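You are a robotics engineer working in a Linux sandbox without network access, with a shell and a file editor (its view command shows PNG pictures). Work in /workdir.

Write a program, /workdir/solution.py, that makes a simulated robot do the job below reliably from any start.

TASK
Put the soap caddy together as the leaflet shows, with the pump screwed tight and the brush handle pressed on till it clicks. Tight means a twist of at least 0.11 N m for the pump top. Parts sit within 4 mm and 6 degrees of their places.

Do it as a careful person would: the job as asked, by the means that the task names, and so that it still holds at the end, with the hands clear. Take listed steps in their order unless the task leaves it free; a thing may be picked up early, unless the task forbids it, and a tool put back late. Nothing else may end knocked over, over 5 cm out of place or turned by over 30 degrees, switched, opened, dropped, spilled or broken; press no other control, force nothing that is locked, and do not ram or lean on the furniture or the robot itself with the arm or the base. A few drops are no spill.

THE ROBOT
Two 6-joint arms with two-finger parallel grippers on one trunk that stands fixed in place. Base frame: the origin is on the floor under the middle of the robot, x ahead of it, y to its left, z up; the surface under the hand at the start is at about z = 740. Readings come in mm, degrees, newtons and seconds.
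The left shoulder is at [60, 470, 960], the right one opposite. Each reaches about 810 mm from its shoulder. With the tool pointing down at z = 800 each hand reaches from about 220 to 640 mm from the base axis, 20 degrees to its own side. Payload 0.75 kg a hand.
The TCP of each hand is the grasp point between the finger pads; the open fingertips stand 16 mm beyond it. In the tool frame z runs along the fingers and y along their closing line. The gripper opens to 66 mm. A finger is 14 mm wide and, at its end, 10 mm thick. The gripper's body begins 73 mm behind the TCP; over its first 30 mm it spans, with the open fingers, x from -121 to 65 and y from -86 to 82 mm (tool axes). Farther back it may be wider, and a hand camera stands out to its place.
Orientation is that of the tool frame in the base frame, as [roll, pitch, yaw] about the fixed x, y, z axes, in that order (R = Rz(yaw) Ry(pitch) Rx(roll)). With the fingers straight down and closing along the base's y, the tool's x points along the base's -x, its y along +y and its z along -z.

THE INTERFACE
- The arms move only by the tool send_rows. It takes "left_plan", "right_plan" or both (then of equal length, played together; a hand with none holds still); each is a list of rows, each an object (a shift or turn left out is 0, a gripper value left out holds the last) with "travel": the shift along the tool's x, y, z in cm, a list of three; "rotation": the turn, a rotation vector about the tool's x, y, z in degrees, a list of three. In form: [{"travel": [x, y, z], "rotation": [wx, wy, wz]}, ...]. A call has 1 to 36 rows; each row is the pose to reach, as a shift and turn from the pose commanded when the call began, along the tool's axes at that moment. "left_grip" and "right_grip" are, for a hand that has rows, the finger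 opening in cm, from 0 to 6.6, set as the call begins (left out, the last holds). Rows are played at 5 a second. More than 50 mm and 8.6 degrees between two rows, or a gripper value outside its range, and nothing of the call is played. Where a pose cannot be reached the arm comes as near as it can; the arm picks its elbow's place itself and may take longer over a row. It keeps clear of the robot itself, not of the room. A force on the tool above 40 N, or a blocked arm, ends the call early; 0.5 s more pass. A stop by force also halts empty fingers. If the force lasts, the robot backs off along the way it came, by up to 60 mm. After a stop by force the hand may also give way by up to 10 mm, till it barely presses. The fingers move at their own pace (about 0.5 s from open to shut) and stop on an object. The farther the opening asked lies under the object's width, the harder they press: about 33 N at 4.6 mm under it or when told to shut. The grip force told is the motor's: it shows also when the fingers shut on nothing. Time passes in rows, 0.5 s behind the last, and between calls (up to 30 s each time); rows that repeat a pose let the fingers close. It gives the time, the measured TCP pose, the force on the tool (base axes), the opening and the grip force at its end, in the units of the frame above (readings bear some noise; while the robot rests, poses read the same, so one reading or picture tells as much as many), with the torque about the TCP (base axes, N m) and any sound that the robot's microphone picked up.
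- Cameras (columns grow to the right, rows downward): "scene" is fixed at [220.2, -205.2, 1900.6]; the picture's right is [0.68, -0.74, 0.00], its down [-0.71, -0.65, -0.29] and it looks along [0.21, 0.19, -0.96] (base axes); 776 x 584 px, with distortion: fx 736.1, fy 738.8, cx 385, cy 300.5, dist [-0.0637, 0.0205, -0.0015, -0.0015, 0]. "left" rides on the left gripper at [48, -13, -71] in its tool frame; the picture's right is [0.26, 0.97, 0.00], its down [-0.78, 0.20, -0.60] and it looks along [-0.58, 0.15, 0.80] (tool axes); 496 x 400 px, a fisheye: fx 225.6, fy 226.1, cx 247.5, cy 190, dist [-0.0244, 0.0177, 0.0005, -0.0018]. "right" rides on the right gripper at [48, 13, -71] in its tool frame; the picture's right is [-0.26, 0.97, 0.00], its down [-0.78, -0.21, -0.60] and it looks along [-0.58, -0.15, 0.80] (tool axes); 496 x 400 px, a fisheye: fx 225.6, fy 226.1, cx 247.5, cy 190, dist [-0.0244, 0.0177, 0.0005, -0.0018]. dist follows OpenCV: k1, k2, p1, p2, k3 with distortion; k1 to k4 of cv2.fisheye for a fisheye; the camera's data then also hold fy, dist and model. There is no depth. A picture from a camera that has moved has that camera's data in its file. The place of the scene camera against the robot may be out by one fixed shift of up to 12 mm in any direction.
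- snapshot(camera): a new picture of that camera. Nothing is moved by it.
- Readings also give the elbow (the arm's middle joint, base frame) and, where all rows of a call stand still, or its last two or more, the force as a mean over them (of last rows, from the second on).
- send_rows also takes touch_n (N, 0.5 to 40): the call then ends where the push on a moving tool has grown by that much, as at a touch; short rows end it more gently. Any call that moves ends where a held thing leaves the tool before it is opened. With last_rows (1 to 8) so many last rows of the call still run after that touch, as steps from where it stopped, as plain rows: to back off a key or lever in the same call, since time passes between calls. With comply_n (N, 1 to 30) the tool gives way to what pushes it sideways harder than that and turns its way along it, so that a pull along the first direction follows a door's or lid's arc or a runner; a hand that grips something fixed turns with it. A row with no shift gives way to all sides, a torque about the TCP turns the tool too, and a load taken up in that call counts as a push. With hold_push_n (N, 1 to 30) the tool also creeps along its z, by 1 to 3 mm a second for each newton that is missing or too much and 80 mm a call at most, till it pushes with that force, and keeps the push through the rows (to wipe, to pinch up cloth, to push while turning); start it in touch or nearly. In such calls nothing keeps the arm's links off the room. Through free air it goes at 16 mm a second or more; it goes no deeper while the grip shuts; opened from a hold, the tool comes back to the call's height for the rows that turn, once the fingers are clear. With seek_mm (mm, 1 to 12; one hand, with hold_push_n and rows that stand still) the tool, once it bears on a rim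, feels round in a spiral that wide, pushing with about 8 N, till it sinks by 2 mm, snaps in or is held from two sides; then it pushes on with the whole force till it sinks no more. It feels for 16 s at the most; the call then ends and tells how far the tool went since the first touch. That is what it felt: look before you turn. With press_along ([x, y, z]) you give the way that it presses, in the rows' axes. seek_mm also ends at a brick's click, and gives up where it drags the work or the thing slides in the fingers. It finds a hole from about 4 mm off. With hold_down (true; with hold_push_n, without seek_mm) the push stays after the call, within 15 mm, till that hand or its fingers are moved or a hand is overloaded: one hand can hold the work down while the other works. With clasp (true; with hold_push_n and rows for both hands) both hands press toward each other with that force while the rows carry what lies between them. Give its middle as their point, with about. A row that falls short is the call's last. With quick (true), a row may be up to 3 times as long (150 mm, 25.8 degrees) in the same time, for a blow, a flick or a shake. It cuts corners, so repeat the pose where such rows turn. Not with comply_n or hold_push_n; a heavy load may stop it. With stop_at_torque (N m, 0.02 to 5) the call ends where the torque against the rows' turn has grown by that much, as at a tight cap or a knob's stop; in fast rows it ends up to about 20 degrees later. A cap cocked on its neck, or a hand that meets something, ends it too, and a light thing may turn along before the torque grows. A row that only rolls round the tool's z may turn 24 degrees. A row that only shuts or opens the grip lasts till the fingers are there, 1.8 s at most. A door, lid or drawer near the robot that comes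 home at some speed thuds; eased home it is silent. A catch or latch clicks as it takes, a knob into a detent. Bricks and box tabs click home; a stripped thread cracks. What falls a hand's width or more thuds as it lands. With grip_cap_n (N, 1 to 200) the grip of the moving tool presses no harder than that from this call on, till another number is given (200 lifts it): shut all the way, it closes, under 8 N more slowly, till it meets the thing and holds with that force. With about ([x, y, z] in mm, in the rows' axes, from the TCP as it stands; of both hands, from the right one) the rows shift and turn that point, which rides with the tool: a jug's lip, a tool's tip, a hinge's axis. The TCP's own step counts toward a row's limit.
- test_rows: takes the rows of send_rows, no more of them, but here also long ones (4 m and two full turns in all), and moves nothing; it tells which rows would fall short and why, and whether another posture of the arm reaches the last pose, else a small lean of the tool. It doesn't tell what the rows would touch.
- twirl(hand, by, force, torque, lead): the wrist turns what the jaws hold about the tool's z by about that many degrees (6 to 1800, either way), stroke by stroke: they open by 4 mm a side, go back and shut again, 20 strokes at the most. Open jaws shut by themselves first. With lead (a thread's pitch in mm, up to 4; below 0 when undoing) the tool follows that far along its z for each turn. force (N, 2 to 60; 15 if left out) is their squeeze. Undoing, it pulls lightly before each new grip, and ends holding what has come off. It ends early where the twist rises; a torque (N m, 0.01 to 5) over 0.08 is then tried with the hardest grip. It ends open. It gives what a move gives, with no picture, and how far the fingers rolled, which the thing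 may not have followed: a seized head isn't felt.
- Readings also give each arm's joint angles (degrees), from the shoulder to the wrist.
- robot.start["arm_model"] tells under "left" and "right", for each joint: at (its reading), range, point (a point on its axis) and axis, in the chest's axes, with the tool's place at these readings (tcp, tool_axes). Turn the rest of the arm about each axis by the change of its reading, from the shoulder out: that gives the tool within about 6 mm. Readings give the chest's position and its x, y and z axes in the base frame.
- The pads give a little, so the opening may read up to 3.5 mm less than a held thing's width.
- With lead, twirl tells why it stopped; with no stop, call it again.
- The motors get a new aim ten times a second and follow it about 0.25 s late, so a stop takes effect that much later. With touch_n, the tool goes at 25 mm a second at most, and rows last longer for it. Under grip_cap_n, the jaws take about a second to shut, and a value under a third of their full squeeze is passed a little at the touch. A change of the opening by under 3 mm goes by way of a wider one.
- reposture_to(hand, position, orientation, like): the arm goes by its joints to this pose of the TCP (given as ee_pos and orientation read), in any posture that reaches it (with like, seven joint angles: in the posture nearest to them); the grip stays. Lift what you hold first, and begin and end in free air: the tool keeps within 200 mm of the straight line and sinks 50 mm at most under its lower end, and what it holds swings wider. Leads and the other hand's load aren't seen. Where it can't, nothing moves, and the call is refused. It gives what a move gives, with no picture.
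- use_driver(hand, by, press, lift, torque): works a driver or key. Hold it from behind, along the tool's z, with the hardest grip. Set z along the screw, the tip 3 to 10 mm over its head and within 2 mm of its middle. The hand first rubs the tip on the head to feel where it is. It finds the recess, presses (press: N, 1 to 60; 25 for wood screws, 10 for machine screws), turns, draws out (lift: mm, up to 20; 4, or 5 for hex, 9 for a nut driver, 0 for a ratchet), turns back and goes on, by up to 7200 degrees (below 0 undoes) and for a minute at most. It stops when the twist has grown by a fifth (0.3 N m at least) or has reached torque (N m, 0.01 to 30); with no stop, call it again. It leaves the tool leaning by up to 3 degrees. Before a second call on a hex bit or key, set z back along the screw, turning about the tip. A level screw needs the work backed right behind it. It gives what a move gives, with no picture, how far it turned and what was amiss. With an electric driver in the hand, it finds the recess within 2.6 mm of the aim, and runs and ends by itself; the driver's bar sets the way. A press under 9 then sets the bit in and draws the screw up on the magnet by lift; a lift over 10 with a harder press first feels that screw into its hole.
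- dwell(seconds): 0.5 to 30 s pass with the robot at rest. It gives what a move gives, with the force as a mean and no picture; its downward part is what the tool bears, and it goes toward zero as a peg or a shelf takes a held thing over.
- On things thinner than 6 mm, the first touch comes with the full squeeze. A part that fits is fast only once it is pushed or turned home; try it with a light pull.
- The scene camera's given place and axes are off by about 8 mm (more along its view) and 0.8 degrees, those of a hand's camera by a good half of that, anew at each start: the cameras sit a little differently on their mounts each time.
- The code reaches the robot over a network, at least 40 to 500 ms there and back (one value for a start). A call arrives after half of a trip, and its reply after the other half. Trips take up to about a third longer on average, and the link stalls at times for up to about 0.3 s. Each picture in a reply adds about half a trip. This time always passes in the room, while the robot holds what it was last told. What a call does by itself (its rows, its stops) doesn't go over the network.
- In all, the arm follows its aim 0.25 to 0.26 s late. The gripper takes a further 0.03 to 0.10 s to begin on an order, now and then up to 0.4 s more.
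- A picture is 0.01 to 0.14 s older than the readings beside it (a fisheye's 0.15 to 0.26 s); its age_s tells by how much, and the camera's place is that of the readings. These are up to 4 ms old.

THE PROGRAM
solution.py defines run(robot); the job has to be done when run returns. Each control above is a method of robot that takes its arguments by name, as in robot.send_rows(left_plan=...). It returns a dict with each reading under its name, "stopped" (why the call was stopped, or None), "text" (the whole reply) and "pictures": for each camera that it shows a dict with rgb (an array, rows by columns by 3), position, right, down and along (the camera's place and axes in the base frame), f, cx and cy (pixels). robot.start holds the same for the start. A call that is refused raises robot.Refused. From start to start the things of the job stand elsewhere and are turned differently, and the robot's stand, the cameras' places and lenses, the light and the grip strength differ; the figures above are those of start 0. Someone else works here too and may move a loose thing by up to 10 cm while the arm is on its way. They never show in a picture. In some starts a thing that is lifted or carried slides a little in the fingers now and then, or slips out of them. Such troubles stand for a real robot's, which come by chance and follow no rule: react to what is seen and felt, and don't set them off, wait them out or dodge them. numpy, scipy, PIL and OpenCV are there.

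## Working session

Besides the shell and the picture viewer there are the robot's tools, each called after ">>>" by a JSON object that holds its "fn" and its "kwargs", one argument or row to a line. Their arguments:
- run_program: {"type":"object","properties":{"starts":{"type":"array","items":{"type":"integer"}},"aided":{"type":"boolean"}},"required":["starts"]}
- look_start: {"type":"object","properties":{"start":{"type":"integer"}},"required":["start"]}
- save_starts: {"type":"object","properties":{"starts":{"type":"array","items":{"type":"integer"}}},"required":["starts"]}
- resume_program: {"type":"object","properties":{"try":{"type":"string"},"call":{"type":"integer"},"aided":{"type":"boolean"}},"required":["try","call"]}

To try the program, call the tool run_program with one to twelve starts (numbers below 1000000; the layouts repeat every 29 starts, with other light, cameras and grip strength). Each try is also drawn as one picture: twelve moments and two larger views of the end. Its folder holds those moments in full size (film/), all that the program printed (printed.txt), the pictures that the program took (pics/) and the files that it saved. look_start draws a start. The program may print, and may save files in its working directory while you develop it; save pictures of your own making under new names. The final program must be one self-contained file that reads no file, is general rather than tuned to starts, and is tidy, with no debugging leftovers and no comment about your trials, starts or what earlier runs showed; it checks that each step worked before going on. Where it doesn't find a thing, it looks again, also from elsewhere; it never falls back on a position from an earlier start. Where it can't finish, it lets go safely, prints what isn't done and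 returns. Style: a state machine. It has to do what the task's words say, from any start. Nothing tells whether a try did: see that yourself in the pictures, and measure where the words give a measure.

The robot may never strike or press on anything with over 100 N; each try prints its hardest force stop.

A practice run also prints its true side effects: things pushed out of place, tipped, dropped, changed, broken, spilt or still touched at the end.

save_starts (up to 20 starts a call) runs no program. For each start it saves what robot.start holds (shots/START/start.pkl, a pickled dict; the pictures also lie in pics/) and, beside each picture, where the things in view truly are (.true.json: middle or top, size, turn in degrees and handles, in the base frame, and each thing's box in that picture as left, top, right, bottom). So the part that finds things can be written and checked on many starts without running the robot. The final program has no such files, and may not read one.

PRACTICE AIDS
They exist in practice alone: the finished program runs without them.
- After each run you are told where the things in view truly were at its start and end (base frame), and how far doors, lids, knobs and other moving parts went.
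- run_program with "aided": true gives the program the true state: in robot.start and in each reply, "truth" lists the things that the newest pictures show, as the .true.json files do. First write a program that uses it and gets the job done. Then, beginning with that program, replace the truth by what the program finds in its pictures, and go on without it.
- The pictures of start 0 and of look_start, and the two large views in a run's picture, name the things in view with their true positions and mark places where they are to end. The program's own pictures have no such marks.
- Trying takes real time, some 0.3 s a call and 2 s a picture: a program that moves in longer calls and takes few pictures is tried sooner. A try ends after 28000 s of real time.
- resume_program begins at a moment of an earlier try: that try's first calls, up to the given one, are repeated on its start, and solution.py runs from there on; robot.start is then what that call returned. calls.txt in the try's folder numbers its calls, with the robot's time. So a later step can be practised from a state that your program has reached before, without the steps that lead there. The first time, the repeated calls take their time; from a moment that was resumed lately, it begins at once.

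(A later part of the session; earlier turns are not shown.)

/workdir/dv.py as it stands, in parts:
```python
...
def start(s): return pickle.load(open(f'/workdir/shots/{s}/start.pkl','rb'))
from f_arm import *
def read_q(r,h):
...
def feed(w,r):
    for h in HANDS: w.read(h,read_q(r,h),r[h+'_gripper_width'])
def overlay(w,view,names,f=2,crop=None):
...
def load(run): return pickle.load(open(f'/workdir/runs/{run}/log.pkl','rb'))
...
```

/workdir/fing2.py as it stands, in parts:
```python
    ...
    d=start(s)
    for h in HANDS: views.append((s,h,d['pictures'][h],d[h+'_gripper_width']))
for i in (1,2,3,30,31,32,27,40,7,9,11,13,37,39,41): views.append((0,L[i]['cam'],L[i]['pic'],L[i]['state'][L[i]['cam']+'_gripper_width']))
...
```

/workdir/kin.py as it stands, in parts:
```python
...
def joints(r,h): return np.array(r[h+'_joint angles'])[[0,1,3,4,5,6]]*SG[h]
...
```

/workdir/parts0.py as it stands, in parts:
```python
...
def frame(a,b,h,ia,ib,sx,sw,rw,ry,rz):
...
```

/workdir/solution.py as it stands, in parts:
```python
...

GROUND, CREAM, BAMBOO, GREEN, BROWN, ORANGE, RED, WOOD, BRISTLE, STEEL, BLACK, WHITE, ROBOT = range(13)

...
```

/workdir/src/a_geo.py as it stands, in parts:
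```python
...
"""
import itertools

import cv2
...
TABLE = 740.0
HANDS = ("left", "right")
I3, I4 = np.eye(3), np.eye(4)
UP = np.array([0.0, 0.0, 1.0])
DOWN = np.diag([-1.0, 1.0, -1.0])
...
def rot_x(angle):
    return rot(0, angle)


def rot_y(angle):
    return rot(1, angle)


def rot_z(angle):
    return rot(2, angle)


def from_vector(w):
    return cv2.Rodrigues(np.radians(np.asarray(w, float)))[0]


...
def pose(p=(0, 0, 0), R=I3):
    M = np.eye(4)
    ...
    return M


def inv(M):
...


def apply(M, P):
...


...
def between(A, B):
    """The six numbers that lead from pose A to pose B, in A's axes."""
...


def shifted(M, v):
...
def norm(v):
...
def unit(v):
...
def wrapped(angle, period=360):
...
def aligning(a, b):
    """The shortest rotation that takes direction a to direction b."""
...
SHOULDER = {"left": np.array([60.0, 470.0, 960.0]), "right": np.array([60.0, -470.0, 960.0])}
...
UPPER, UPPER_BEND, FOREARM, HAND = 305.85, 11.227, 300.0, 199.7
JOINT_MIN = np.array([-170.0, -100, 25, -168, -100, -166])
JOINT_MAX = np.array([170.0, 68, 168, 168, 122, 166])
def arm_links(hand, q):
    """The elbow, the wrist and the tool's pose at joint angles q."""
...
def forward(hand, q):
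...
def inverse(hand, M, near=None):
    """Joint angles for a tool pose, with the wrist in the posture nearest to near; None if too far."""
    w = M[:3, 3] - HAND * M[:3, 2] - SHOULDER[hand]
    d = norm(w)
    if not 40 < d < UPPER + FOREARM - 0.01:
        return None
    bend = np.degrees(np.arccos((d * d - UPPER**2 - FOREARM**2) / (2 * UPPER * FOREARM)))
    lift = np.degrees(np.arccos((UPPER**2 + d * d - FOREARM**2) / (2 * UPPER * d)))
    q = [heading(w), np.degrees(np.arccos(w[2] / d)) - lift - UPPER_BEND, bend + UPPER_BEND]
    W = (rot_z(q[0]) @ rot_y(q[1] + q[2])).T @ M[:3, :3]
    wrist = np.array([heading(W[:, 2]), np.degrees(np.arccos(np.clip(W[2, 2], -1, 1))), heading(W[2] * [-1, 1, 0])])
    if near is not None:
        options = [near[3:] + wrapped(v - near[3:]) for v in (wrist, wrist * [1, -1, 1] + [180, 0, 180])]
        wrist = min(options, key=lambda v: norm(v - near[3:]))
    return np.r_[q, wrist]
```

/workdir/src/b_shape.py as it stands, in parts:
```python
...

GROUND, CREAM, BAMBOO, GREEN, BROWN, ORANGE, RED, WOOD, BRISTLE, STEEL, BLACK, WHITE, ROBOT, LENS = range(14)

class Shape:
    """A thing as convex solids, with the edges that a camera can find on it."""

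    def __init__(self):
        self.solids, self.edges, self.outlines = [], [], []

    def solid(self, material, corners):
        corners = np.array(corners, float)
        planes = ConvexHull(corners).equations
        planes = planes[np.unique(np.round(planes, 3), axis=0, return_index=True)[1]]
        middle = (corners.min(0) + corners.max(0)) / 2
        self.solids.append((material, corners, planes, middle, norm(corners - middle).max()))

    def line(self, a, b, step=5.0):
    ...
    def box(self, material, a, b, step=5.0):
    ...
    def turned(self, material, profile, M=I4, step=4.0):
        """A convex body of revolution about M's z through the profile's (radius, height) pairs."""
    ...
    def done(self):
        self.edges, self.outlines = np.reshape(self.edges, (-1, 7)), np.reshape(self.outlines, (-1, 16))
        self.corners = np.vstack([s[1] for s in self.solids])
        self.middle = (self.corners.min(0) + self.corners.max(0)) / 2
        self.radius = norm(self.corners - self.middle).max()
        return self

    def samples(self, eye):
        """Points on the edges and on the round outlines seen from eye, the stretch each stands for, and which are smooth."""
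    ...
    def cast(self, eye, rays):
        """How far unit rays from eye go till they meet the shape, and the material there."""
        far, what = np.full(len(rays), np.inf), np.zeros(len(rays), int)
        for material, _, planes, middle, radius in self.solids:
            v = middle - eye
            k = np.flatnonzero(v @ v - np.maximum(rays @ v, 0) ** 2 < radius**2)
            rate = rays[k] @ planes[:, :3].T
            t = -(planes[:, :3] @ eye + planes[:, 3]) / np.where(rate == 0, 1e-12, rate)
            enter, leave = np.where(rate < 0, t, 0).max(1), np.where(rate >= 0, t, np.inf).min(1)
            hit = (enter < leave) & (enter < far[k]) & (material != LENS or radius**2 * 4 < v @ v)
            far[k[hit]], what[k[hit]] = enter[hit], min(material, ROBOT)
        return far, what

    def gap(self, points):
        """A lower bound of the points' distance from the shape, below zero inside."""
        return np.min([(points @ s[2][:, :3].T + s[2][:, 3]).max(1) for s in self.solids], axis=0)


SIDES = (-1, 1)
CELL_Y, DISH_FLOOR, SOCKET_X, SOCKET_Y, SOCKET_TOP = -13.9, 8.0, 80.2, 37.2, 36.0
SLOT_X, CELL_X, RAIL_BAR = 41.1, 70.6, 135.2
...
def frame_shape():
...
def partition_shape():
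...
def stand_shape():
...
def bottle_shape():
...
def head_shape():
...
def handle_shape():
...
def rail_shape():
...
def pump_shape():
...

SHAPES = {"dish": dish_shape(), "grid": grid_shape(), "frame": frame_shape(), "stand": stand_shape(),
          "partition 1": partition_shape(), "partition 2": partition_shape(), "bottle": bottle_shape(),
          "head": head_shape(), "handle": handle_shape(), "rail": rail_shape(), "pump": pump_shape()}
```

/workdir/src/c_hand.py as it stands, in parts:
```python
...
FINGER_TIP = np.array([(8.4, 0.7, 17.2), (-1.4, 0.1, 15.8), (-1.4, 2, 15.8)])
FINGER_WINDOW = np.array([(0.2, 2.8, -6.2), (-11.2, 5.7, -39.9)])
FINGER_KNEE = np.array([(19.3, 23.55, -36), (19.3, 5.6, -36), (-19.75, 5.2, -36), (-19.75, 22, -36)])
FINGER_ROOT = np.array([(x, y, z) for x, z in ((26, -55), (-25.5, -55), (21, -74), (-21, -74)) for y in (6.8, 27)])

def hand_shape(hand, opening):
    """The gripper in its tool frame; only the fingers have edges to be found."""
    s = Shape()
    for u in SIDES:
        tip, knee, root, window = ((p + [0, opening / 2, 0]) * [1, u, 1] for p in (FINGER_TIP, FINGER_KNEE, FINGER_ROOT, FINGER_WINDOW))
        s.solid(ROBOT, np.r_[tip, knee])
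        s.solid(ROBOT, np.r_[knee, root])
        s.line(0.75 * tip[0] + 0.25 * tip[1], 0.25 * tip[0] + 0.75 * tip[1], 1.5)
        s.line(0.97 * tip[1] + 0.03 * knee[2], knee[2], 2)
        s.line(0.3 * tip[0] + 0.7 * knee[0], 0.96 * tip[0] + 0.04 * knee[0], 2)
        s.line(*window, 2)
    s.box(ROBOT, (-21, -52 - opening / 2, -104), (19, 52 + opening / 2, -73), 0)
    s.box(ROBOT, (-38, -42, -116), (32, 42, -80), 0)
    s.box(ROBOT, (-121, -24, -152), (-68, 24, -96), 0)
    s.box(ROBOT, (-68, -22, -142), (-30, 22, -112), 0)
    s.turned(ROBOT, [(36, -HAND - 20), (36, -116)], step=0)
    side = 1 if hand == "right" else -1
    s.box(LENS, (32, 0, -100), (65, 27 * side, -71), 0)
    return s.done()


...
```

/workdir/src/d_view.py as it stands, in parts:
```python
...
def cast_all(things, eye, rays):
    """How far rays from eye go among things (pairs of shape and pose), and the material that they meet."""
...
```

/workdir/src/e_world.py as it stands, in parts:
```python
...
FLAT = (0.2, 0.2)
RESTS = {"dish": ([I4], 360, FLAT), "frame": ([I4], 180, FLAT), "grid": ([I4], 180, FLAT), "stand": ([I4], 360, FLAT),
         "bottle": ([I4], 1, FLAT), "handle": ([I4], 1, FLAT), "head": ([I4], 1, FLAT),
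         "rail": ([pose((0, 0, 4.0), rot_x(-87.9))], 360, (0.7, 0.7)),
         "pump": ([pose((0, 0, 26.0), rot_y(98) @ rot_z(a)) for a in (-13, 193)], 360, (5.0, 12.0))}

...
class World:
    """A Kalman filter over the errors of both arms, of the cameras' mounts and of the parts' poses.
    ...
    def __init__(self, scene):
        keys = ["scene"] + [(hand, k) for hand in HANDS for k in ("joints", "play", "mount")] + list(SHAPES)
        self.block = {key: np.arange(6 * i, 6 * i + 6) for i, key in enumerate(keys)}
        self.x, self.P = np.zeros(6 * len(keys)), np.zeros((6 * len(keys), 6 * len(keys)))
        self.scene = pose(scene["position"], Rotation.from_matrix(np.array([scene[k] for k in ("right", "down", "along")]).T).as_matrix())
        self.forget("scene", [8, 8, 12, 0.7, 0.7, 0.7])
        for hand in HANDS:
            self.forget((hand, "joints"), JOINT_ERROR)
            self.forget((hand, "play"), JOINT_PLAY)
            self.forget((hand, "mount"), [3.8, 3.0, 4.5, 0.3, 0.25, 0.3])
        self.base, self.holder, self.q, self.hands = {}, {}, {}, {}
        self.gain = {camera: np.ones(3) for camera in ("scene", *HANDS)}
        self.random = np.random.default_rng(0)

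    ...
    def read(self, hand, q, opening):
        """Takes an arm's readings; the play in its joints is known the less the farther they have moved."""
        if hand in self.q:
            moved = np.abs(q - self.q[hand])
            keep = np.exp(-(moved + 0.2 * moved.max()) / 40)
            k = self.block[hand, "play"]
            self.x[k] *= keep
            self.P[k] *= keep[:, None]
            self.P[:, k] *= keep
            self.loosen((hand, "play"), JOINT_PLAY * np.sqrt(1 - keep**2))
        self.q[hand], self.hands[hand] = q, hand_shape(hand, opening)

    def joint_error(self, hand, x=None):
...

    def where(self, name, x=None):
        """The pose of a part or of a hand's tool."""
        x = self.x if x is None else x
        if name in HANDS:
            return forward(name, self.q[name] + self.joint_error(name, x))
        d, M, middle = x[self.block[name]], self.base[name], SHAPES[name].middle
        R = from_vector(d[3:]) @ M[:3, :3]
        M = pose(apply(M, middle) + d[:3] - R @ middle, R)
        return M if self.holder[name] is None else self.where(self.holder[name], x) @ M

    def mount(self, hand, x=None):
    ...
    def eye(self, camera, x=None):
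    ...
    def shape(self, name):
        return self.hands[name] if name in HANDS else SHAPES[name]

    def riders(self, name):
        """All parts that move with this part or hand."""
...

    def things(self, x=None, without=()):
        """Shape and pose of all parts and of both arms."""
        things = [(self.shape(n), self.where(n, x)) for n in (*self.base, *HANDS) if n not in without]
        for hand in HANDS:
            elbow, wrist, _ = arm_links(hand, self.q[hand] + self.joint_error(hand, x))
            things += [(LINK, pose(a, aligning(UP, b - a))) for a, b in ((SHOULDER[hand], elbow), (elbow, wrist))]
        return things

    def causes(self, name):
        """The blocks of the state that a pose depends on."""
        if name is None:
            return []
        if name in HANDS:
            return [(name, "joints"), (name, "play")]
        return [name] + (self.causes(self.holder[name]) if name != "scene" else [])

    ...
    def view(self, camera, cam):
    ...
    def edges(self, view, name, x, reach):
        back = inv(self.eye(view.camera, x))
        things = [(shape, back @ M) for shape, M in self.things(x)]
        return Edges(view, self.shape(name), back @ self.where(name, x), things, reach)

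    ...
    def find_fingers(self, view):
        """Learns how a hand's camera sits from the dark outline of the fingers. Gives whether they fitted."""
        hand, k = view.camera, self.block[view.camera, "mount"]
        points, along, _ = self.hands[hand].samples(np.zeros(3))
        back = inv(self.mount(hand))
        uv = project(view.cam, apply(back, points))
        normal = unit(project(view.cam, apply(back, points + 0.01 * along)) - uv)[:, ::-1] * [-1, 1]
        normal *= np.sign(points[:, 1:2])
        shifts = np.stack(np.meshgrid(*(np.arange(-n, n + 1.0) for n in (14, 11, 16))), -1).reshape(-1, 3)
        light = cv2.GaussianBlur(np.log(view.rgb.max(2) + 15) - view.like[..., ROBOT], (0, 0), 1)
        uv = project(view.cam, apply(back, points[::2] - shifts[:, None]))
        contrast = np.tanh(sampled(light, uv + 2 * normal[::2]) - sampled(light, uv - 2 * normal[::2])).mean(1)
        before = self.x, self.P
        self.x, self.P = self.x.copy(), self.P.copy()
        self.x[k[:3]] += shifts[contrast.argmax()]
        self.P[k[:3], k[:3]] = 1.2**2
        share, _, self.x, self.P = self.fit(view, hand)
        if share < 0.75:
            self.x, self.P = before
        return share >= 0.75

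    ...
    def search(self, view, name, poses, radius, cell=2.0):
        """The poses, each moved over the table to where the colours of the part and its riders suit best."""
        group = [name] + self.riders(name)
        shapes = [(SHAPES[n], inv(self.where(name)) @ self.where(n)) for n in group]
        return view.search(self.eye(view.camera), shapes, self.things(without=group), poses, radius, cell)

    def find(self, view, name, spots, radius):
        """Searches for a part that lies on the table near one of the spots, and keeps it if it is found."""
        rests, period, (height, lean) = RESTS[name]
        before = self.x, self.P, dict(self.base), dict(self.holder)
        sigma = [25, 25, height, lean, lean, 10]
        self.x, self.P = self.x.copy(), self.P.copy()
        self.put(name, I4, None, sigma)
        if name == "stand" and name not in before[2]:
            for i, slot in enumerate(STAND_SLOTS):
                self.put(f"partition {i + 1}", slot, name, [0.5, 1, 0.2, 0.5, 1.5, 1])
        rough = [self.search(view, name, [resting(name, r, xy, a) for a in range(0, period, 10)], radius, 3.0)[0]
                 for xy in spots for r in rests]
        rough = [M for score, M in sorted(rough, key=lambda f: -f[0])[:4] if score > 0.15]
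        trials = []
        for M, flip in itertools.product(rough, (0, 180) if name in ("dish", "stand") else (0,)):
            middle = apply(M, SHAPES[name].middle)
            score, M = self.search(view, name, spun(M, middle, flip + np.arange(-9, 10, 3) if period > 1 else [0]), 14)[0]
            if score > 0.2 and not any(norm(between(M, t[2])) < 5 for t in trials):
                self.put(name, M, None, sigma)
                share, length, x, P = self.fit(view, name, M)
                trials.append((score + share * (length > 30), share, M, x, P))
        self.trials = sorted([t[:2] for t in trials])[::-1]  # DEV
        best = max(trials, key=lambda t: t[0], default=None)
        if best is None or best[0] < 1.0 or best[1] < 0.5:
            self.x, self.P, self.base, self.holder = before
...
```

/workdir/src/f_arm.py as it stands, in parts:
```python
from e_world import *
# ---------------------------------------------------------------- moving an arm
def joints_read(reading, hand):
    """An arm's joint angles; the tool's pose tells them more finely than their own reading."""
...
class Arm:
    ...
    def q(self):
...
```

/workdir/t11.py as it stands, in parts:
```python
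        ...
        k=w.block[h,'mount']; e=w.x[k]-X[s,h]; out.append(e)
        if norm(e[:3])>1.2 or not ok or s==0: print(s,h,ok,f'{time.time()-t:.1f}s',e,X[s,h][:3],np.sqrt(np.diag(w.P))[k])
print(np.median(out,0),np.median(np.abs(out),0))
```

View /workdir/v/a.png

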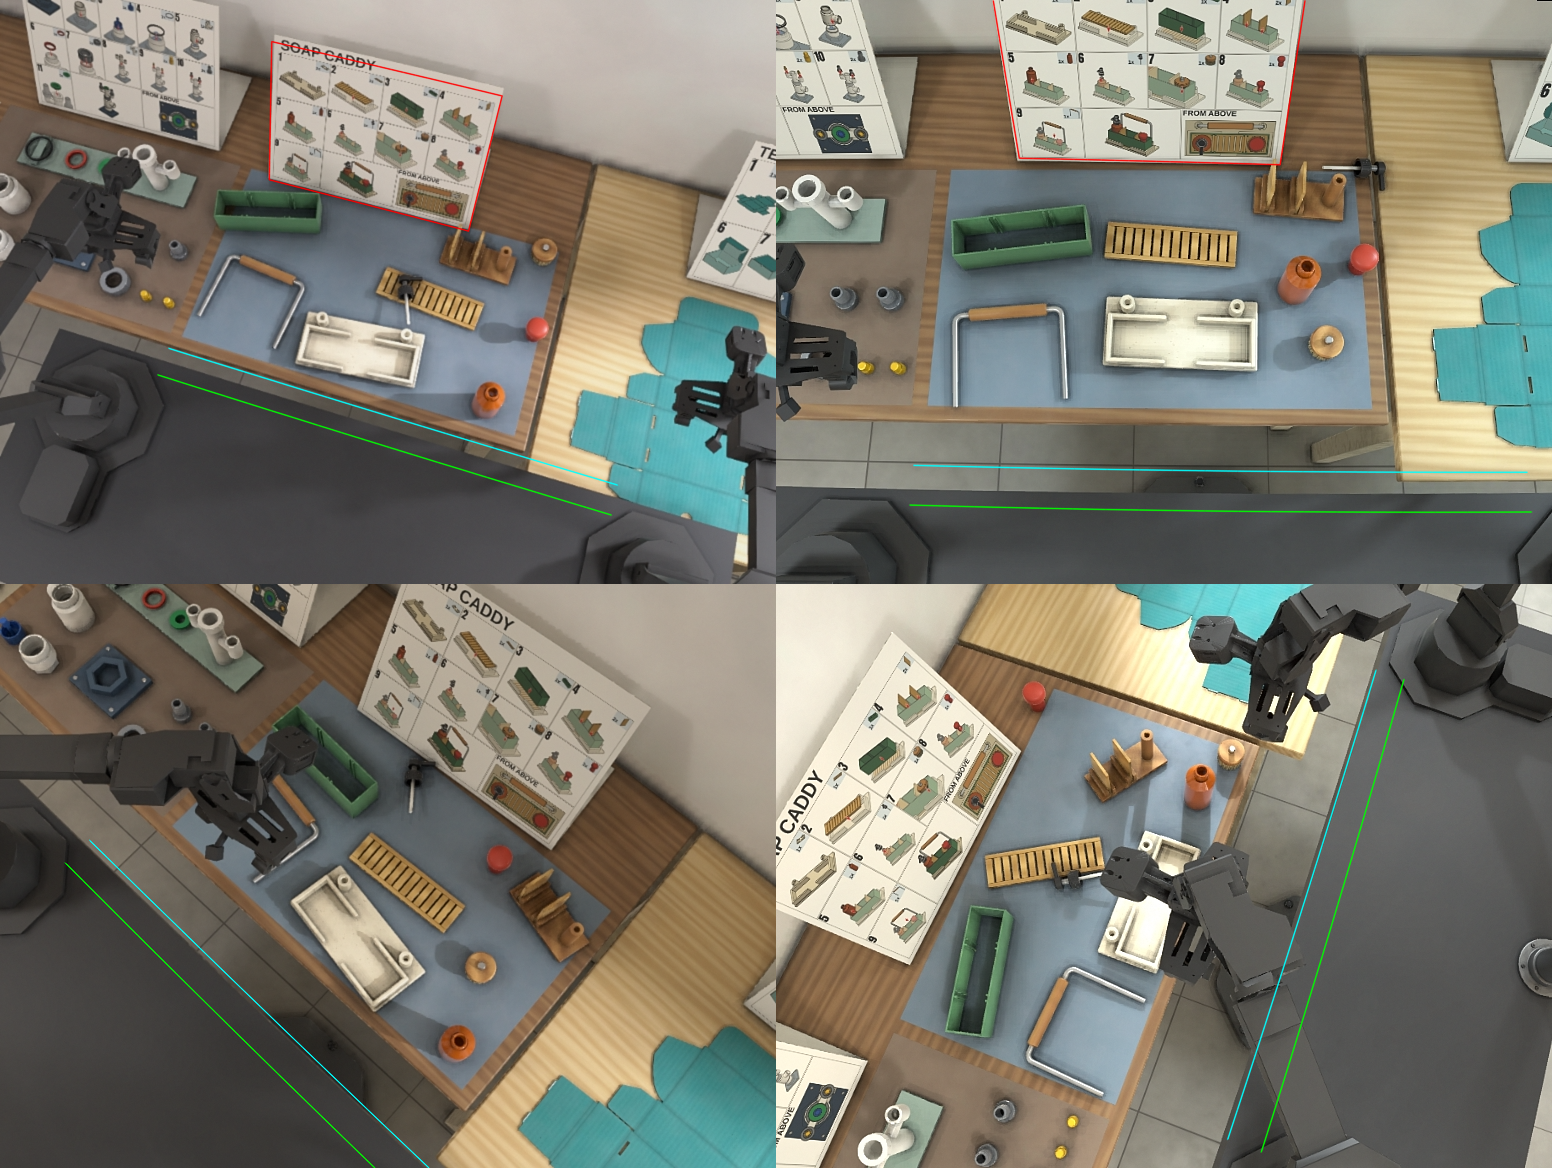

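```bash
cd /workdir && cat > t12.py <<'E'
from dv import *
def jac(h,q):
    M=forward(h,q); J=[]
    for i in range(6):
        d=between(M,forward(h,q+1e-3*np.eye(6)[i]))/1e-3
        J.append(np.r_[M[:3,:3]@d[:3]*180/np.pi/1000,M[:3,:3]@d[3:]])
    return np.array(J).T
for run in ('007_start1','007_start3'):
  D=load(run)
  for h in HANDS:
    R=[];prev=None
    for e in D['log']:
        if e['name']!='send_rows' or e['tag'][1]!=h: continue
        r=e['r']; q=joints_read(r,h); tau=jac(h,q).T@np.r_[r[h+'_wrist_force'],r[h+'_moment']]
        row=e['k'][h+'_plan'][-1]; c0=e['tag'][4]; c1=inverse(h,forward(h,c0)@pose(np.array(row['travel'])*10,from_vector(row['rotation'])),q)
        if prev is not None and e['tag'][0].startswith('small'): R.append(np.r_[(c1-c0)-(q-prev[0]),tau-prev[1]])
        prev=q,tau
    R=np.array(R); K=(R[:,:6]*R[:,6:]).sum(0)/(R[:,:6]**2).sum(0); print(run,h,K*57.3,np.std(R[:,6:]-K*R[:,:6],0),np.std(R[:,6:],0))
E
python t12.py
```

```text
007_start1 left [  14.23    5.3  -135.05  -18.73   55.95   -1.99] [0.35 0.37 0.98 0.16 1.19 0.04] [0.35 0.39 1.74 0.18 1.24 0.04]
007_start1 right [ -23.65   -5.98 -147.38   -4.9   108.11   -4.76] [0.43 0.57 0.68 0.14 1.12 0.03] [0.44 0.58 1.73 0.15 1.23 0.04]
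007_start3 left [  -0.88    4.37 -158.61   -8.98   91.01    0.13] [0.45 0.5  0.77 0.14 1.33 0.03] [0.45 0.51 1.96 0.14 1.42 0.03]
007_start3 right [ -10.9     2.31 -134.21   -4.16   67.21   -2.18] [0.32 0.54 1.   0.14 1.18 0.04] [0.32 0.54 1.7  0.14 1.23 0.04]
```

```bash
cd /workdir && python - <<'E'
p='/workdir/src/a_geo.py'; s=open(p).read()
s=s.replace("import itertools\n","import functools\nimport itertools\nfrom typing import NamedTuple\n")
s=s.replace("""    \"\"\"Joint angles for a tool pose, with the wrist in the posture nearest to near; None if too far.\"\"\"""","""    \"\"\"Joint angles for a tool pose, with the wrist in the posture nearest to near; None if it is too far.\"\"\"""")
s=s.replace("""    if near is not None:
        options = [near[3:] + wrapped(v - near[3:]) for v in (wrist, wrist * [1, -1, 1] + [180, 0, 180])]
        wrist = min(options, key=lambda v: norm(v - near[3:]))
    return np.r_[q, wrist]
""","""    options = wrist, wrapped(wrist * [1, -1, 1] + [180, 0, 180])
    if near is None:
        return np.r_[q, options[int(abs(wrist[0]) > 90)]]
    return np.r_[q, min((near[3:] + wrapped(v - near[3:]) for v in options), key=lambda v: norm(v - near[3:]))]


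def jacobian(hand, q, point):
    \"\"\"The shift of a point that rides with the tool, and the tool's turn, for a degree of each joint (base axes).\"\"\"
    elbow, wrist, M = arm_links(hand, q)
    across, fore = rot_z(q[0])[:, 1], rot_z(q[0]) @ rot_y(q[1] + q[2]) @ rot_z(q[3])
    axes = np.array([UP, across, across, fore[:, 2], fore[:, 1], M[:3, 2]])
    pivots = np.array([SHOULDER[hand], SHOULDER[hand], elbow, wrist, wrist, wrist])
    return np.c_[np.radians(np.cross(axes, point - pivots)), axes].T
""")
open(p,'w').write(s)

p='/workdir/src/b_shape.py'; s=open(p).read()
s=s.replace("WHITE, ROBOT, LENS = range(14)","WHITE, ROBOT = range(13)")
s=s.replace(" & (material != LENS or radius**2 * 4 < v @ v)","").replace("min(material, ROBOT)","material")
s=s.replace('''    """A thing as convex solids, with the edges that a camera can find on it."""

    def __init__(self):
        self.solids, self.edges, self.outlines = [], [], []
''','''    """A thing as convex solids, with the edges that a camera can find on it and the extra berth that it is given."""

    def __init__(self, berth=0.0):
        self.solids, self.edges, self.outlines, self.berth = [], [], [], berth
''')
s=s.replace('''        self.middle = (self.corners.min(0) + self.corners.max(0)) / 2
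        self.radius = norm(self.corners - self.middle).max()
        return self
''','''        self.low, self.high = self.corners.min(0), self.corners.max(0)
        self.middle = (self.low + self.high) / 2
        self.radius = norm(self.corners - self.middle).max()
        self.planes = np.vstack([s[2] for s in self.solids])
        self.firsts = np.cumsum([0] + [len(s[2]) for s in self.solids[:-1]])
        return self

    @functools.cached_property
    def points(self):
        """Points along the edges of the solids, the farther apart the wider the berth."""
        step, points = 3.5 + self.berth, [self.corners]
        for _, corners, *_ in self.solids:
            hull = ConvexHull(corners)
            for face, (simplex, neighbours) in enumerate(zip(hull.simplices, hull.neighbors)):
                for i, other in enumerate(neighbours):
                    if other > face and hull.equations[face, :3] @ hull.equations[other, :3] < 0.9999:
                        a, b = corners[np.delete(simplex, i)]
                        points.append(np.linspace(a, b, 2 + int(norm(b - a) / step)))
        points = np.vstack(points)
        return points[np.unique(np.round(points / (0.7 * step)), axis=0, return_index=True)[1]]
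''')
s=s.replace('''    def gap(self, points):
        """A lower bound of the points' distance from the shape, below zero inside."""
        return np.min([(points @ s[2][:, :3].T + s[2][:, 3]).max(1) for s in self.solids], axis=0)
''','''    def gap(self, points, limit):
        """A lower bound of the points' least distance from the shape, below zero inside, and limit at the most."""
        points = points[(np.abs(points - self.middle) < self.high - self.middle + limit).all(1)]
        heights = self.planes[:, :3] @ points.T + self.planes[:, 3:]
        return np.maximum.reduceat(heights, self.firsts).min(initial=limit)
''')
s=s.replace('''SHAPES = {"dish"''','''def leaflet_shape():
    s = Shape(berth=6)
    corners = [(-210, 0, 0), (210, 0, 0), (210, 142, 264), (-210, 142, 264)]
    s.solid(CREAM, corners + [(x, y + 3, z) for x, y, z in corners])
    for a, b in zip(corners, corners[1:] + corners[:1]):
        s.line(a, b, 12)
    return s.done()


SHAPES = {"leaflet": leaflet_shape(), "dish"''').replace('''"frame": frame_shape(), "stand": stand_shape(),
          "partition 1": partition_shape(), "partition 2": partition_shape(), "bottle": bottle_shape(),
          "head": head_shape(), "handle": handle_shape(), "rail": rail_shape(), "pump": pump_shape()}
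''','''"frame": frame_shape(),
          "stand": stand_shape(), "partition 1": partition_shape(), "partition 2": partition_shape(), "bottle": bottle_shape(),
          "head": head_shape(), "handle": handle_shape(), "rail": rail_shape(), "pump": pump_shape()}''')
open(p,'w').write(s)

p='/workdir/src/c_hand.py'; s=open(p).read()
a=s.index("def hand_shape")
s=s[:a]+'''@functools.lru_cache(maxsize=None)
def finger_shape(opening):
    s = Shape()
    for u in SIDES:
        tip, knee, root, window = ((p + [0, opening / 2, 0]) * [1, u, 1] for p in (FINGER_TIP, FINGER_KNEE, FINGER_ROOT, FINGER_WINDOW))
        s.solid(ROBOT, np.r_[tip, knee])
        s.solid(ROBOT, np.r_[knee, root])
        s.line(0.75 * tip[0] + 0.25 * tip[1], 0.25 * tip[0] + 0.75 * tip[1], 1.5)
        s.line(0.97 * tip[1] + 0.03 * knee[2], knee[2], 2)
        s.line(0.3 * tip[0] + 0.7 * knee[0], 0.96 * tip[0] + 0.04 * knee[0], 2)
        s.line(*window, 2)
    return s.done()


def body_shape(side):
    """The gripper behind its fingers, with the lens on that side."""
    s = Shape(berth=5)
    s.box(ROBOT, (-21, -84, -104), (19, 84, -73), 0)
    s.box(ROBOT, (-38, -42, -116), (32, 42, -80), 0)
    s.box(ROBOT, (-121, -24, -152), (-68, 24, -96), 0)
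    s.box(ROBOT, (-68, -22, -142), (-30, 22, -112), 0)
    s.box(ROBOT, (32, 0, -100), (65, 27 * side, -71), 0)
    s.turned(ROBOT, [(36, -HAND - 20), (36, -116)], step=0)
    return s.done()


def link_shape():
    s = Shape(berth=15)
    s.turned(ROBOT, [(38, -20), (38, 320)], step=0)
    return s.done()


BODY, LINK = {"left": body_shape(-1), "right": body_shape(1)}, link_shape()


def arm_things(hand, q, opening):
    """Shape and pose of an arm's fingers, gripper, forearm and upper arm."""
    elbow, wrist, M = arm_links(hand, q)
    links = [(LINK, pose(a, rot_z(q[0]) @ rot_y(pitch))) for a, pitch in ((elbow, q[1] + q[2]), (SHOULDER[hand], q[1] + UPPER_BEND))]
    return [(finger_shape(round(4 * opening) / 4), M), (BODY[hand], M)] + links
'''
open(p,'w').write(s)

p='/workdir/src/e_world.py'; s=open(p).read()
s=s.replace('''RESTS = {"dish": ([I4], 360, FLAT), "frame": ([I4], 180, FLAT), "grid": ([I4], 180, FLAT), "stand": ([I4], 360, FLAT),
         "bottle": ([I4], 1, FLAT), "handle": ([I4], 1, FLAT), "head": ([I4], 1, FLAT),
         "rail": ([pose((0, 0, 4.0), rot_x(-87.9))], 360, (0.7, 0.7)),
         "pump": ([pose((0, 0, 26.0), rot_y(98) @ rot_z(a)) for a in (-13, 193)], 360, (5.0, 12.0))}''','''ANY_YAW, HALF_TURN = range(0, 360, 10), range(0, 180, 10)
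RESTS = {"leaflet": ([I4], range(-110, -69, 5), (0.2, 0.5)), "dish": ([I4], ANY_YAW, FLAT), "frame": ([I4], HALF_TURN, FLAT),
         "grid": ([I4], HALF_TURN, FLAT), "stand": ([I4], ANY_YAW, FLAT),
         "bottle": ([I4], [0], FLAT), "handle": ([I4], [0], FLAT), "head": ([I4], [0], FLAT),
         "rail": ([pose((0, 0, 4.0), rot_x(-87.9))], ANY_YAW, (0.7, 0.7)),
         "pump": ([pose((0, 0, 26.0), rot_y(98) @ rot_z(a)) for a in (-13, 193)], ANY_YAW, (5.0, 12.0))}''')
s=s.replace("rests, period, (height, lean) = RESTS[name]","rests, yaws, (height, lean) = RESTS[name]").replace("for a in range(0, period, 10)], radius","for a in yaws], radius").replace("if period > 1 else","if len(yaws) > 1 else")
s=s.replace("self.base, self.holder, self.q, self.hands = {}, {}, {}, {}","self.base, self.holder, self.q, self.opening = {}, {}, {}, {}")
s=s.replace("self.q[hand], self.hands[hand] = q, hand_shape(hand, opening)","self.q[hand], self.opening[hand] = q, opening")
s=s.replace("return self.hands[name] if name in HANDS else SHAPES[name]","return finger_shape(round(4 * self.opening[name]) / 4) if name in HANDS else SHAPES[name]").replace("self.hands[hand].samples","self.shape(hand).samples")
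s=s.replace('''    def where(self, name, x=None):''','''    def joints(self, hand, x=None):
        """An arm's true joint angles."""
        return self.q[hand] + self.joint_error(hand, x)

    def where(self, name, x=None):''').replace("return forward(name, self.q[name] + self.joint_error(name, x))","return forward(name, self.joints(name, x))")
a=s.index("    def things(self"); b=s.index("    def causes")
s=s[:a]+'''    def parts(self, without=(), x=None):
        """Shape and pose of the parts."""
        return [(SHAPES[n], self.where(n, x)) for n in self.base if n not in without]

    def arm(self, hand, x=None):
        return arm_things(hand, self.joints(hand, x), self.opening[hand])

    def scenery(self, camera, without=(), x=None):
        """All that can get into a camera's view."""
        return self.parts(without, x) + [thing for hand in HANDS for thing in self.arm(hand, x)[:1 if hand == camera else 4]]

'''+s[b:]
s=s.replace("for shape, M in self.things(x)]","for shape, M in self.scenery(view.camera, x=x)]").replace("self.things(without=group)","self.scenery(view.camera, group)")
open(p,'w').write(s)
E
cat > t2.py <<'E'
from dv import *
ims=[]
for s in map(int,sys.argv[1:]):
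    d=start(s); w=World(d['pictures']['scene']); feed(w,d); v=w.view('scene',d['pictures']['scene']); t=time.time()
    ok=w.find(v,'leaflet',[np.array([x,y]) for x in(720,860) for y in (-60,200)],140)
    print(s,ok,np.round(w.trials[:2],2).tolist(),w.where('leaflet')[:3,3] if ok else '',f'{time.time()-t:.1f}')
    ims.append(overlay(w,v,list(w.base),1)[::2,::2])
E
export OMP_NUM_THREADS=1 OPENBLAS_NUM_THREADS=1; python t2.py $(seq 0 28)
```

```text
0 True [[1.44, 0.98], [1.42, 0.98]] [702.93  80.94 740.83] 1.7
1 True [[1.36, 0.99], [1.14, 0.72]] [636.76 177.57 740.99] 1.5
2 True [[1.44, 1.0], [0.8, 0.56]] [695.87 144.74 740.94] 1.6
3 True [[1.25, 0.89], [1.2, 0.76]] [680.75  93.11 740.49] 1.6
4 False [[0.82, 0.49], [0.69, 0.4]]  1.6
5 True [[1.14, 0.71], [1.14, 0.71]] [709.67  91.73 740.3 ] 1.7
6 True [[1.1, 0.68], [0.81, 0.54]] [743.45 102.22 740.24] 1.6
7 True [[1.41, 1.0], [1.32, 0.9]] [701.22  54.72 740.8 ] 1.5
8 False [[0.63, 0.23], [0.62, 0.25]]  1.7
9 True [[1.3, 0.99], [0.93, 0.59]] [666.09  62.9  741.14] 1.6
10 True [[1.27, 0.89], [1.06, 0.68]] [709.5  -39.4  739.83] 1.3
11 True [[1.44, 0.99], [1.44, 0.99]] [686.6    7.56 740.57] 1.5
12 True [[1.22, 0.86], [1.06, 0.7]] [730.8   43.59 739.91] 1.6
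13 True [[1.36, 1.0], [1.16, 0.76]] [692.42 -80.8  741.01] 1.6
14 True [[1.32, 0.97], [1.03, 0.66]] [706.56 -65.12 740.99] 1.7
15 True [[1.37, 0.97], [1.1, 0.64]] [628.87 -57.19 739.69] 1.7
16 True [[1.38, 1.0], [1.35, 1.0]] [656.22   3.47 741.16] 1.7
17 True [[1.31, 0.9], [0.59, 0.36]] [678.59 -13.23 739.78] 1.9
18 True [[1.45, 1.0], [1.41, 0.94]] [705.01  49.56 740.76] 1.8
19 True [[1.07, 0.72], [0.57, 0.32]] [683.57   6.85 739.57] 1.8
20 True [[1.49, 1.0], [1.48, 1.0]] [738.93 141.08 740.93] 1.7
21 True [[1.37, 1.0], [1.13, 0.74]] [ 756.74 -138.14  740.93] 1.5
22 True [[1.35, 1.0], [1.33, 1.0]] [652.62  81.53 741.06] 1.7
23 True [[1.38, 0.98], [0.67, 0.37]] [657.22   1.84 740.59] 1.6
24 True [[1.19, 0.85], [1.01, 0.66]] [641.46 160.89 739.75] 1.7
25 True [[1.09, 0.72], [1.06, 0.76]] [607.98  94.87 739.1 ] 1.6
26 True [[1.34, 0.99], [0.88, 0.53]] [660.59  93.62 740.89] 1.7
27 True [[1.23, 0.87], [0.64, 0.4]] [705.09  -2.07 740.39] 1.8
28 True [[1.45, 1.0], [1.37, 0.92]] [715.6   36.35 741.09] 1.7
```

```bash
cd /workdir && sed -i 's/range(-110, -69, 5), (0.2, 0.5))/range(-105, -74, 3), (4.0, 1.5))/' src/e_world.py && git init -q . 2>/dev/null; cat > src/f_plan.py <<'E'
from e_world import *
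# ---------------------------------------------------------------- grips and places

FINGERTIP = np.array([3.5, 0.0, 16.5])
WIDE = 66.0
X, Y = I3[0], I3[1]


class Grip(NamedTuple):
    tool: np.ndarray  # the tool's pose in the part's frame
    width: float
    opening: float  # with which the fingers come and go
    cost: float


def pinches(point, closing, toward, width, depth, leans, cost=0.0, berth=12.0):
    """Grips on a point, depth behind the fingertips: from the given direction, leaning about the closing line."""
    grips = []
    for lean in leans:
        z = from_vector(closing * lean) @ toward
        R = np.column_stack([np.cross(closing, z), closing, z])
        grips.append(Grip(pose(point - R @ (FINGERTIP - depth * UP), R), width, min(WIDE, width + berth), cost))
    return grips


def round_grips(height, width, depth, leans, berth=12.0):
    """Grips from all sides on something that is round about the part's z."""
    return [g for a in range(0, 360, 15) for g in pinches(height * UP, rot_z(a) @ Y, -UP, width, depth, leans, 0.0, berth)]


def spread(limit, step):
    return np.arange(-limit, limit + 1, step)


GRIPS = {
    "grid": [g for u in SIDES for x in (0, -9, 9, -30, 30) for lean in spread(48, 8)
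             for g in pinches(np.array([x, 0, 4.2 + 0.06 * abs(lean)]), u * Y, -UP, 57.8, 3, [lean], abs(x) / 20)],
    "frame": [g for u in SIDES for x in (0, -25, 25, -55, 55, -80, 80)
              for g in pinches(np.array([x, 0, 50]), u * Y, -UP, 57.8, 8, spread(56, 8), (x / 40) ** 2)],
    "partition 1": [g for u in SIDES for y in (0, -12, 12) for skew in (0, -7, 7)
                    for g in pinches(np.array([0, y, 62]), u * rot_y(skew) @ X, rot_y(skew) @ -UP, 5, 8, spread(70, 10),
                                     abs(y) / 20 + abs(skew) / 3, 14)]
                   + [g for u in SIDES for g in pinches(68 * UP, u * Y, -UP, 51, 4.5, spread(50, 10), 2.5)],
    "bottle": round_grips(103, 21.6, 6, spread(60, 10), 16),
    "head": round_grips(37.3, 9.2, 4.5, spread(25, 5), 10),
    "handle": round_grips(43, 39.6, 7, spread(60, 10)),
    "pump": round_grips(66, 29.5, 7, spread(110, 10)),
    "rail": [g for x in (0, -20, 20, -40, 40) for a in range(0, 360, 10) for skew in (0, -20, 20, -35, 35)
             for g in pinches(np.array([x, 0, RAIL_BAR]), rot_x(a) @ Y, rot_x(a) @ -UP, 18, 6.5, [skew], abs(x) / 40 + abs(skew) / 30)],
}
GRIPS["partition 2"] = GRIPS["partition 1"]


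class Place(NamedTuple):
    holder: object  # the part that takes it, or None for the table
    seat: np.ndarray  # its pose there
    entry: float  # how far over the seat it first meets its guides
    turns: tuple  # the turns about its own z that make no difference


ROUND, TWO_WAYS = tuple(range(0, 360, 15)), (0, 180)
PLACES = {"grid": Place("dish", pose((0, CELL_Y, DISH_FLOOR)), 19, TWO_WAYS),
          "frame": Place("dish", pose((0, CELL_Y, DISH_FLOOR + 8)), 11, TWO_WAYS),
          "partition 1": Place("frame", pose((-SLOT_X, 0, 0)), 60, TWO_WAYS),
          "partition 2": Place("frame", pose((SLOT_X, 0, 0)), 60, TWO_WAYS),
          "bottle": Place("frame", pose((-CELL_X, 0, 0)), 74, ROUND),
          "pump": Place("bottle", pose((0, 0, 50)), 60, ROUND),
          "head": Place("frame", pose((CELL_X, 0, 0)), 60, ROUND),
          "handle": Place("head", pose((0, 0, 30.1)), 12, ROUND),
          "rail": Place("dish", pose((0, SOCKET_Y, DISH_FLOOR)), 28, TWO_WAYS)}


# ---------------------------------------------------------------- planning

def block(low, high, berth):
    s = Shape(berth)
    s.box(GROUND, low, high, 0)
    s.done().points = s.corners
    return s, I4


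FURNITURE = [block((150, -900, 600), (1200, 900, TABLE), 0), block((-300, -700, 600), (178, 700, 835), 10)]
SIDE_BENCH = block((150, 0, TABLE), (1200, 600, TABLE + 90), 0)[0]
PARK = {hand: inverse(hand, pose((300, SHOULDER[hand][1], 980), DOWN)) for hand in HANDS}
STANDOFF, HOVER = 45.0, 14.0


def other(hand):
    return HANDS[hand == "left"]


def clearance(moving, fixed, limit):
    """The least gap between two lists of things, less their berths, and limit at the most."""
    centres = np.array([apply(M, shape.middle) for shape, M in fixed])
    sizes = np.array([shape.radius + shape.berth for shape, _ in fixed])
    for shape, M in moving:
        for i in np.flatnonzero(norm(centres - apply(M, shape.middle)) < sizes + shape.radius + shape.berth + limit):
            thing, D = fixed[i][0], inv(fixed[i][1]) @ M
            berth = shape.berth + thing.berth
            if (np.abs(apply(D, shape.middle) - thing.middle) < thing.high - thing.middle + shape.radius + berth + limit).all():
                limit = thing.gap(apply(D, shape.points), limit + berth) - berth
                limit = shape.gap(apply(inv(D), thing.points), limit + berth) - berth
    return limit


def strain(q):
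    """How ill a posture suits fine work: stretched out, near a joint's end or with a straight wrist. Infinite if it is none."""
    if q is None or (q < JOINT_MIN).any() or (q > JOINT_MAX).any():
        return np.inf
    ends = np.maximum(0, 1 - np.minimum(q - JOINT_MIN, JOINT_MAX - q) / [10, 10, 25, 10, 10, 15])
    return 3 * ends @ ends + 4 * max(0, 1 - abs(q[4]) / 25) ** 2 + (q[3] / 90) ** 2 + 0.3 * (q[5] / 160) ** 2


def backed(M, distance):
    return M @ pose(-distance * UP)


class Plan(NamedTuple):
    cost: float
    hand: str
    grip: Grip
    turn: float  # by which the part goes into its place
    place: Place


class Planner:
    """Chooses grips, ways and viewpoints that the arms reach and that keep clear of everything."""

    def __init__(self, world):
        self.world = world

    def obstacles(self, without=()):
        """The parts that no hand holds, the furniture, and the benches to both sides with whatever may stand on them."""
        world = self.world
        held = [n for hand in HANDS for n in world.riders(hand)]
        ys = np.concatenate([[-330, 330], *(apply(M, shape.corners)[:, 1] for shape, M in world.parts(["leaflet"]))])
        benches = [(SIDE_BENCH, pose((0, y, 0))) for y in (ys.max() + 60, ys.min() - 660)]
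        return world.parts([*without, *held]) + FURNITURE + benches

    def load(self, hand):
        """The parts in a hand, with their poses in the tool's frame."""
        back = inv(self.world.where(hand))
        return [(SHAPES[n], back @ self.world.where(n)) for n in self.world.riders(hand)]

    def moving(self, hand, q, opening=None):
        things = arm_things(hand, q, self.world.opening[hand] if opening is None else opening)
        return things[:3] + [(shape, things[0][1] @ M) for shape, M in self.load(hand)]

    def goal(self, place):
        return (I4 if place.holder is None else self.world.where(place.holder)) @ place.seat

    # -- grips

    def reach_cost(self, hand, M, lift):
        """The cost of the postures that grip at M, come and go there, and rise from there."""
        cost = 0.5 * (1 + M[2, 2]) + max(strain(inverse(hand, N)) for N in (M, shifted(M, lift * UP)))
        return cost if strain(inverse(hand, backed(M, STANDOFF))) < np.inf else np.inf

    def room_cost(self, hand, M, grip, lift, part, obstacles):
        """The cost of how near those postures come to things."""
        gaps = []
        for N, opening, itself in ((M, grip.opening, True), (backed(M, 15), grip.opening, True), (backed(M, STANDOFF), grip.opening, True),
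                                   (shifted(M, lift / 2 * UP), grip.width, False), (shifted(M, lift * UP), grip.width, False)):
            things = arm_things(hand, inverse(hand, N), opening)[:3]
            tips = clearance(things[:1], FURNITURE, 10) + 4
            gaps.append(min(tips, clearance(things[:1], [t for t in obstacles if t is not FURNITURE[0]], 10),
                            clearance(things[1:], obstacles, 10), clearance(things, [part], 10) + 2 if itself else 10))
            if gaps[-1] < 1:
                return np.inf
        return 4 / min(gaps)

    def options(self, name, M, place, hands=HANDS, grips=None, memo=None):
        """The cheapest way to take a part from pose M to a place in one grip, or None."""
        memo = {} if memo is None else memo
        obstacles, shape = self.obstacles([name] + self.world.riders(name)), SHAPES[name]
        goal = self.goal(place)
        ends = [(goal @ pose(R=rot_z(turn)), turn) for turn in place.turns]
        rise, drop = 35.0, place.entry + HOVER

        def cost(kind, hand, part, grip, lift):
            tool = part @ grip.tool
            key = kind, hand, lift, grip.width, (np.round(tool[:3] * [50, 50, 50, 1]) + 0.0).tobytes()
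            if key not in memo:
                memo[key] = (self.room_cost(hand, tool, grip, lift, (shape, part), obstacles) if kind == "room" else
                             self.reach_cost(hand, tool, lift) if tool[2, 2] < 0.2 else np.inf)
            return memo[key]

        plans = []
        for hand, grip in itertools.product(hands, grips or GRIPS[name]):
            first = grip.cost + cost("reach", hand, M, grip, rise)
            if first < np.inf:
                plans += [(first + cost("reach", hand, end, grip, drop), hand, grip, end, turn) for end, turn in ends]
        best = Plan(np.inf, None, None, 0, place)
        for total, hand, grip, end, turn in sorted(plans, key=lambda p: p[0]):
            if total + 0.8 >= best.cost:
                break
            total += cost("room", hand, M, grip, rise)
            if total < best.cost:
                total += cost("room", hand, end, grip, drop)
            if total < best.cost:
                best = Plan(total, hand, grip, turn, place)
        return best if best.hand else None

    # -- ways

    def raised(self, hand, q, height):
        """A posture with the tool that much higher, drawn in if it has to be."""
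        M = shifted(forward(hand, q), height * UP)
        inward = unit((SHOULDER[hand] - backed(M, HAND)[:3, 3]) * [1, 1, 0])
        for pull in range(0, 200, 10):
            lifted = inverse(hand, shifted(M, pull * inward), q)
            if lifted is not None and lifted[2] > min(q[2], 30) and (lifted[3:] > JOINT_MIN[3:]).all() and (lifted[3:] < JOINT_MAX[3:]).all():
                return lifted
        return q

    def route(self, hand, end, opening=None):
        """Postures that lead an arm to the posture end, well clear of things; None if there are none."""
        start = self.world.joints(hand)
        fixed = self.obstacles() + self.moving(other(hand), self.world.joints(other(hand))) + self.world.arm(other(hand))[3:]
        load, opening = self.load(hand), self.world.opening[hand] if opening is None else opening

        def gap(q, limit):
            things = arm_things(hand, q, opening)
            return clearance(things[:3] + [(shape, things[0][1] @ M) for shape, M in load], fixed, limit)

        def length(a, b):
            return np.abs(b - a) @ [9, 9, 7, 3, 4, 2.5]

        ends = [(start, gap(start, 20)), (end, gap(end, 20))]

        @functools.lru_cache(maxsize=None)
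        def free(a, b, margin):
            a, b, done = np.array(a), np.array(b), 0.0
            while done < length(a, b):
                q = a + (b - a) * done / length(a, b)
                need = min(margin, *(g - 1.5 + 0.05 * length(q, e) for e, g in ends))
                room = gap(q, need + 45) - need
                if room < 0:
                    return False
                done += max(room, 10)
            return True

        heights = (0, 30, 70, 120, 180)
        outs, ins = ([self.raised(hand, q, h) for h in heights] for q in (start, end))
        ways = [[start, a, b, end] for a in outs for b in ins]
        ways += [[start, a, c, b, end] for a in outs for b in ins for c in (self.raised(hand, (a + b) / 2, 90), PARK[hand])]
        ways.sort(key=lambda way: sum(length(a, b) + 40 * (length(a, b) > 1) for a, b in zip(way, way[1:])))
        for margin, way in itertools.product((20, 8), ways):
            if all(free(tuple(a), tuple(b), margin) for a, b in zip(way, way[1:])):
                return [b for a, b in zip(way, way[1:]) if length(a, b) > 1] or [end]
        return None

    # -- viewpoints

    def viewpoint(self, hand, subjects, point, keep_off=(), shun=()):
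        """The posture from which a hand's camera tells most about how the subjects (shapes with poses) lie at a point.

        keep_off are things to come, which it leaves room for and looks past; shun are postures not to take again.
        """
        world = self.world
        fixed = self.obstacles() + list(keep_off)
        sight = unit(np.array([-0.36, 0, 0.93]))
        options = []
        for azimuth, slope, distance, roll in itertools.product(range(0, 360, 30), (20, 35, 55, 75), (150, 200, 270), range(0, 360, 90)):
            R = rot_z(azimuth) @ rot_y(90 + slope) @ rot_z(roll) @ aligning(sight, UP)
            M = pose(point - R @ (distance * sight + world.mount(hand)[:3, 3]), R)
            q = inverse(hand, M)
            if strain(q) < 4 and all(np.abs(q - s).max() > 25 for s in shun):
                options.append((q, M))
        hiding = [t for t in fixed if t[0] is not SIDE_BENCH and not any(t is f for f in FURNITURE)] + list(subjects)
        scored = []
        for q, M in options:
            eye = M @ world.mount(hand)
            doubt = sum(np.linalg.inv(self.information(eye, hiding + [(finger_shape(WIDE), M)], *s, point)) for s in subjects)
            weights = np.array([1, 1, 0.5, 1, 1, 1])
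            scored.append((np.log(np.diag(doubt) @ weights) + 0.15 * strain(q) + 0.002 * np.abs(q - world.joints(hand)).max(), q))
        for _, q in sorted(scored, key=lambda s: s[0]):
            if clearance(arm_things(hand, q, WIDE)[:3], fixed, 25) >= 25:
                return q
        return None

    @staticmethod
    def information(eye, things, shape, M, point):
        """What the edges of a shape that are in sight tell about its shift at a point and its turn."""
        points, stretches, _ = shape.samples(apply(inv(M), eye[:3, 3]))
        step = len(points) // 60 + 1
        points, stretches = apply(M, points[::step]), stretches[::step] @ M[:3, :3].T * step
        far, rays = norm(points - eye[:3, 3]), unit(points - eye[:3, 3])
        local = rays @ eye[:3, :3]
        seen = (local[:, 2] > 0.55) & (np.abs(local[:, 1]) < 0.7) & (cast_all(things, eye[:3, 3], rays)[0] > far - 1.5)
        across = np.cross(stretches, rays)[seen]
        rates = np.c_[unit(across), np.radians(np.cross(points[seen] - point, unit(across)))]
        return (rates.T * norm(across) * (150 / far[seen]) ** 3) @ rates / 10 + np.eye(6) / 4
E
git mv -k src/f_arm.py src/g_arm.py 2>/dev/null; [ -f src/f_arm.py ] && mv src/f_arm.py src/g_arm.py; sed -i 's/from e_world import/from f_plan import/' src/g_arm.py; sed -i 's/from f_arm import/from g_arm import/' dv.py; rm -rf .git; cat dump.py; python dump.py 1 | cut -c1-200
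```

```text
import json,sys,pickle
for s in map(int,sys.argv[1:]):
    d=pickle.load(open(f'shots/{s}/start.pkl','rb'))
    print('== start',s,'L',d['left_ee_pos'],'R',d['right_ee_pos'],'cam',d['pictures']['scene']['position'], d['pictures']['scene']['f'])
    seen={}
    for c in ['scene','left','right']:
        for t in json.load(open(f'shots/{s}/pics/000_{c}.true.json'))['things']:
            if 'size' in t and 'mailer' not in t['name']:
                seen[(t['name'],tuple(t['centre']))]=t
    for k,t in sorted(seen.items()):
        print('  %-18s'%t['name'],t['centre'],t['size'],t['yaw'],t['tilt'],t['foot_top_z'])
== start 1 L [262.5, 120.2, 1067.4] R [393.1, -136.2, 952.1] cam [ -33.9  -74.4 2079.3] 740.3
  bamboo grid        [456.0, -7.0, 744.0] [200.0, 58.0, 8.0] -95.0 0 [740.0, 748.0]
  bamboo partition   [559.0, -71.0, 785.0] [5.0, 51.0, 74.0] -93.0 0 [748.0, 822.0]
  bamboo partition   [562.0, -26.0, 785.0] [5.0, 51.0, 74.0] -93.0 0 [748.0, 822.0]
  brush handle       [443.0, -214.0, 767.0] [40.0, 40.0, 55.0] -131.0 0 [740.0, 795.0]
  brush head         [608.0, -194.0, 761.0] [48.0, 48.0, 42.0] -63.0 0 [740.0, 782.0]
  caddy frame        [529.0, 343.0, 770.0] [200.0, 58.0, 60.0] -76.0 0 [740.0, 800.0]
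  cloth rail         [357.0, 317.0, 747.0] [168.0, 18.0, 144.0] -97.0 88 [735.0, 758.0]
  drip dish          [321.0, 90.0, 758.0] [226.0, 104.0, 36.0] -85.0 0 [740.0, 776.0]
  parts stand        [559.0, -76.0, 781.0] [140.0, 60.0, 82.0] -93.0 0 [740.0, 822.0]
  pump top           [435.0, 24.0, 764.0] [30.0, 51.0, 102.0] 151.0 99 [737.0, 791.0]
  soap bottle        [285.0, -160.0, 795.0] [49.0, 49.0, 110.0] 145.0 0 [740.0, 850.0]
```

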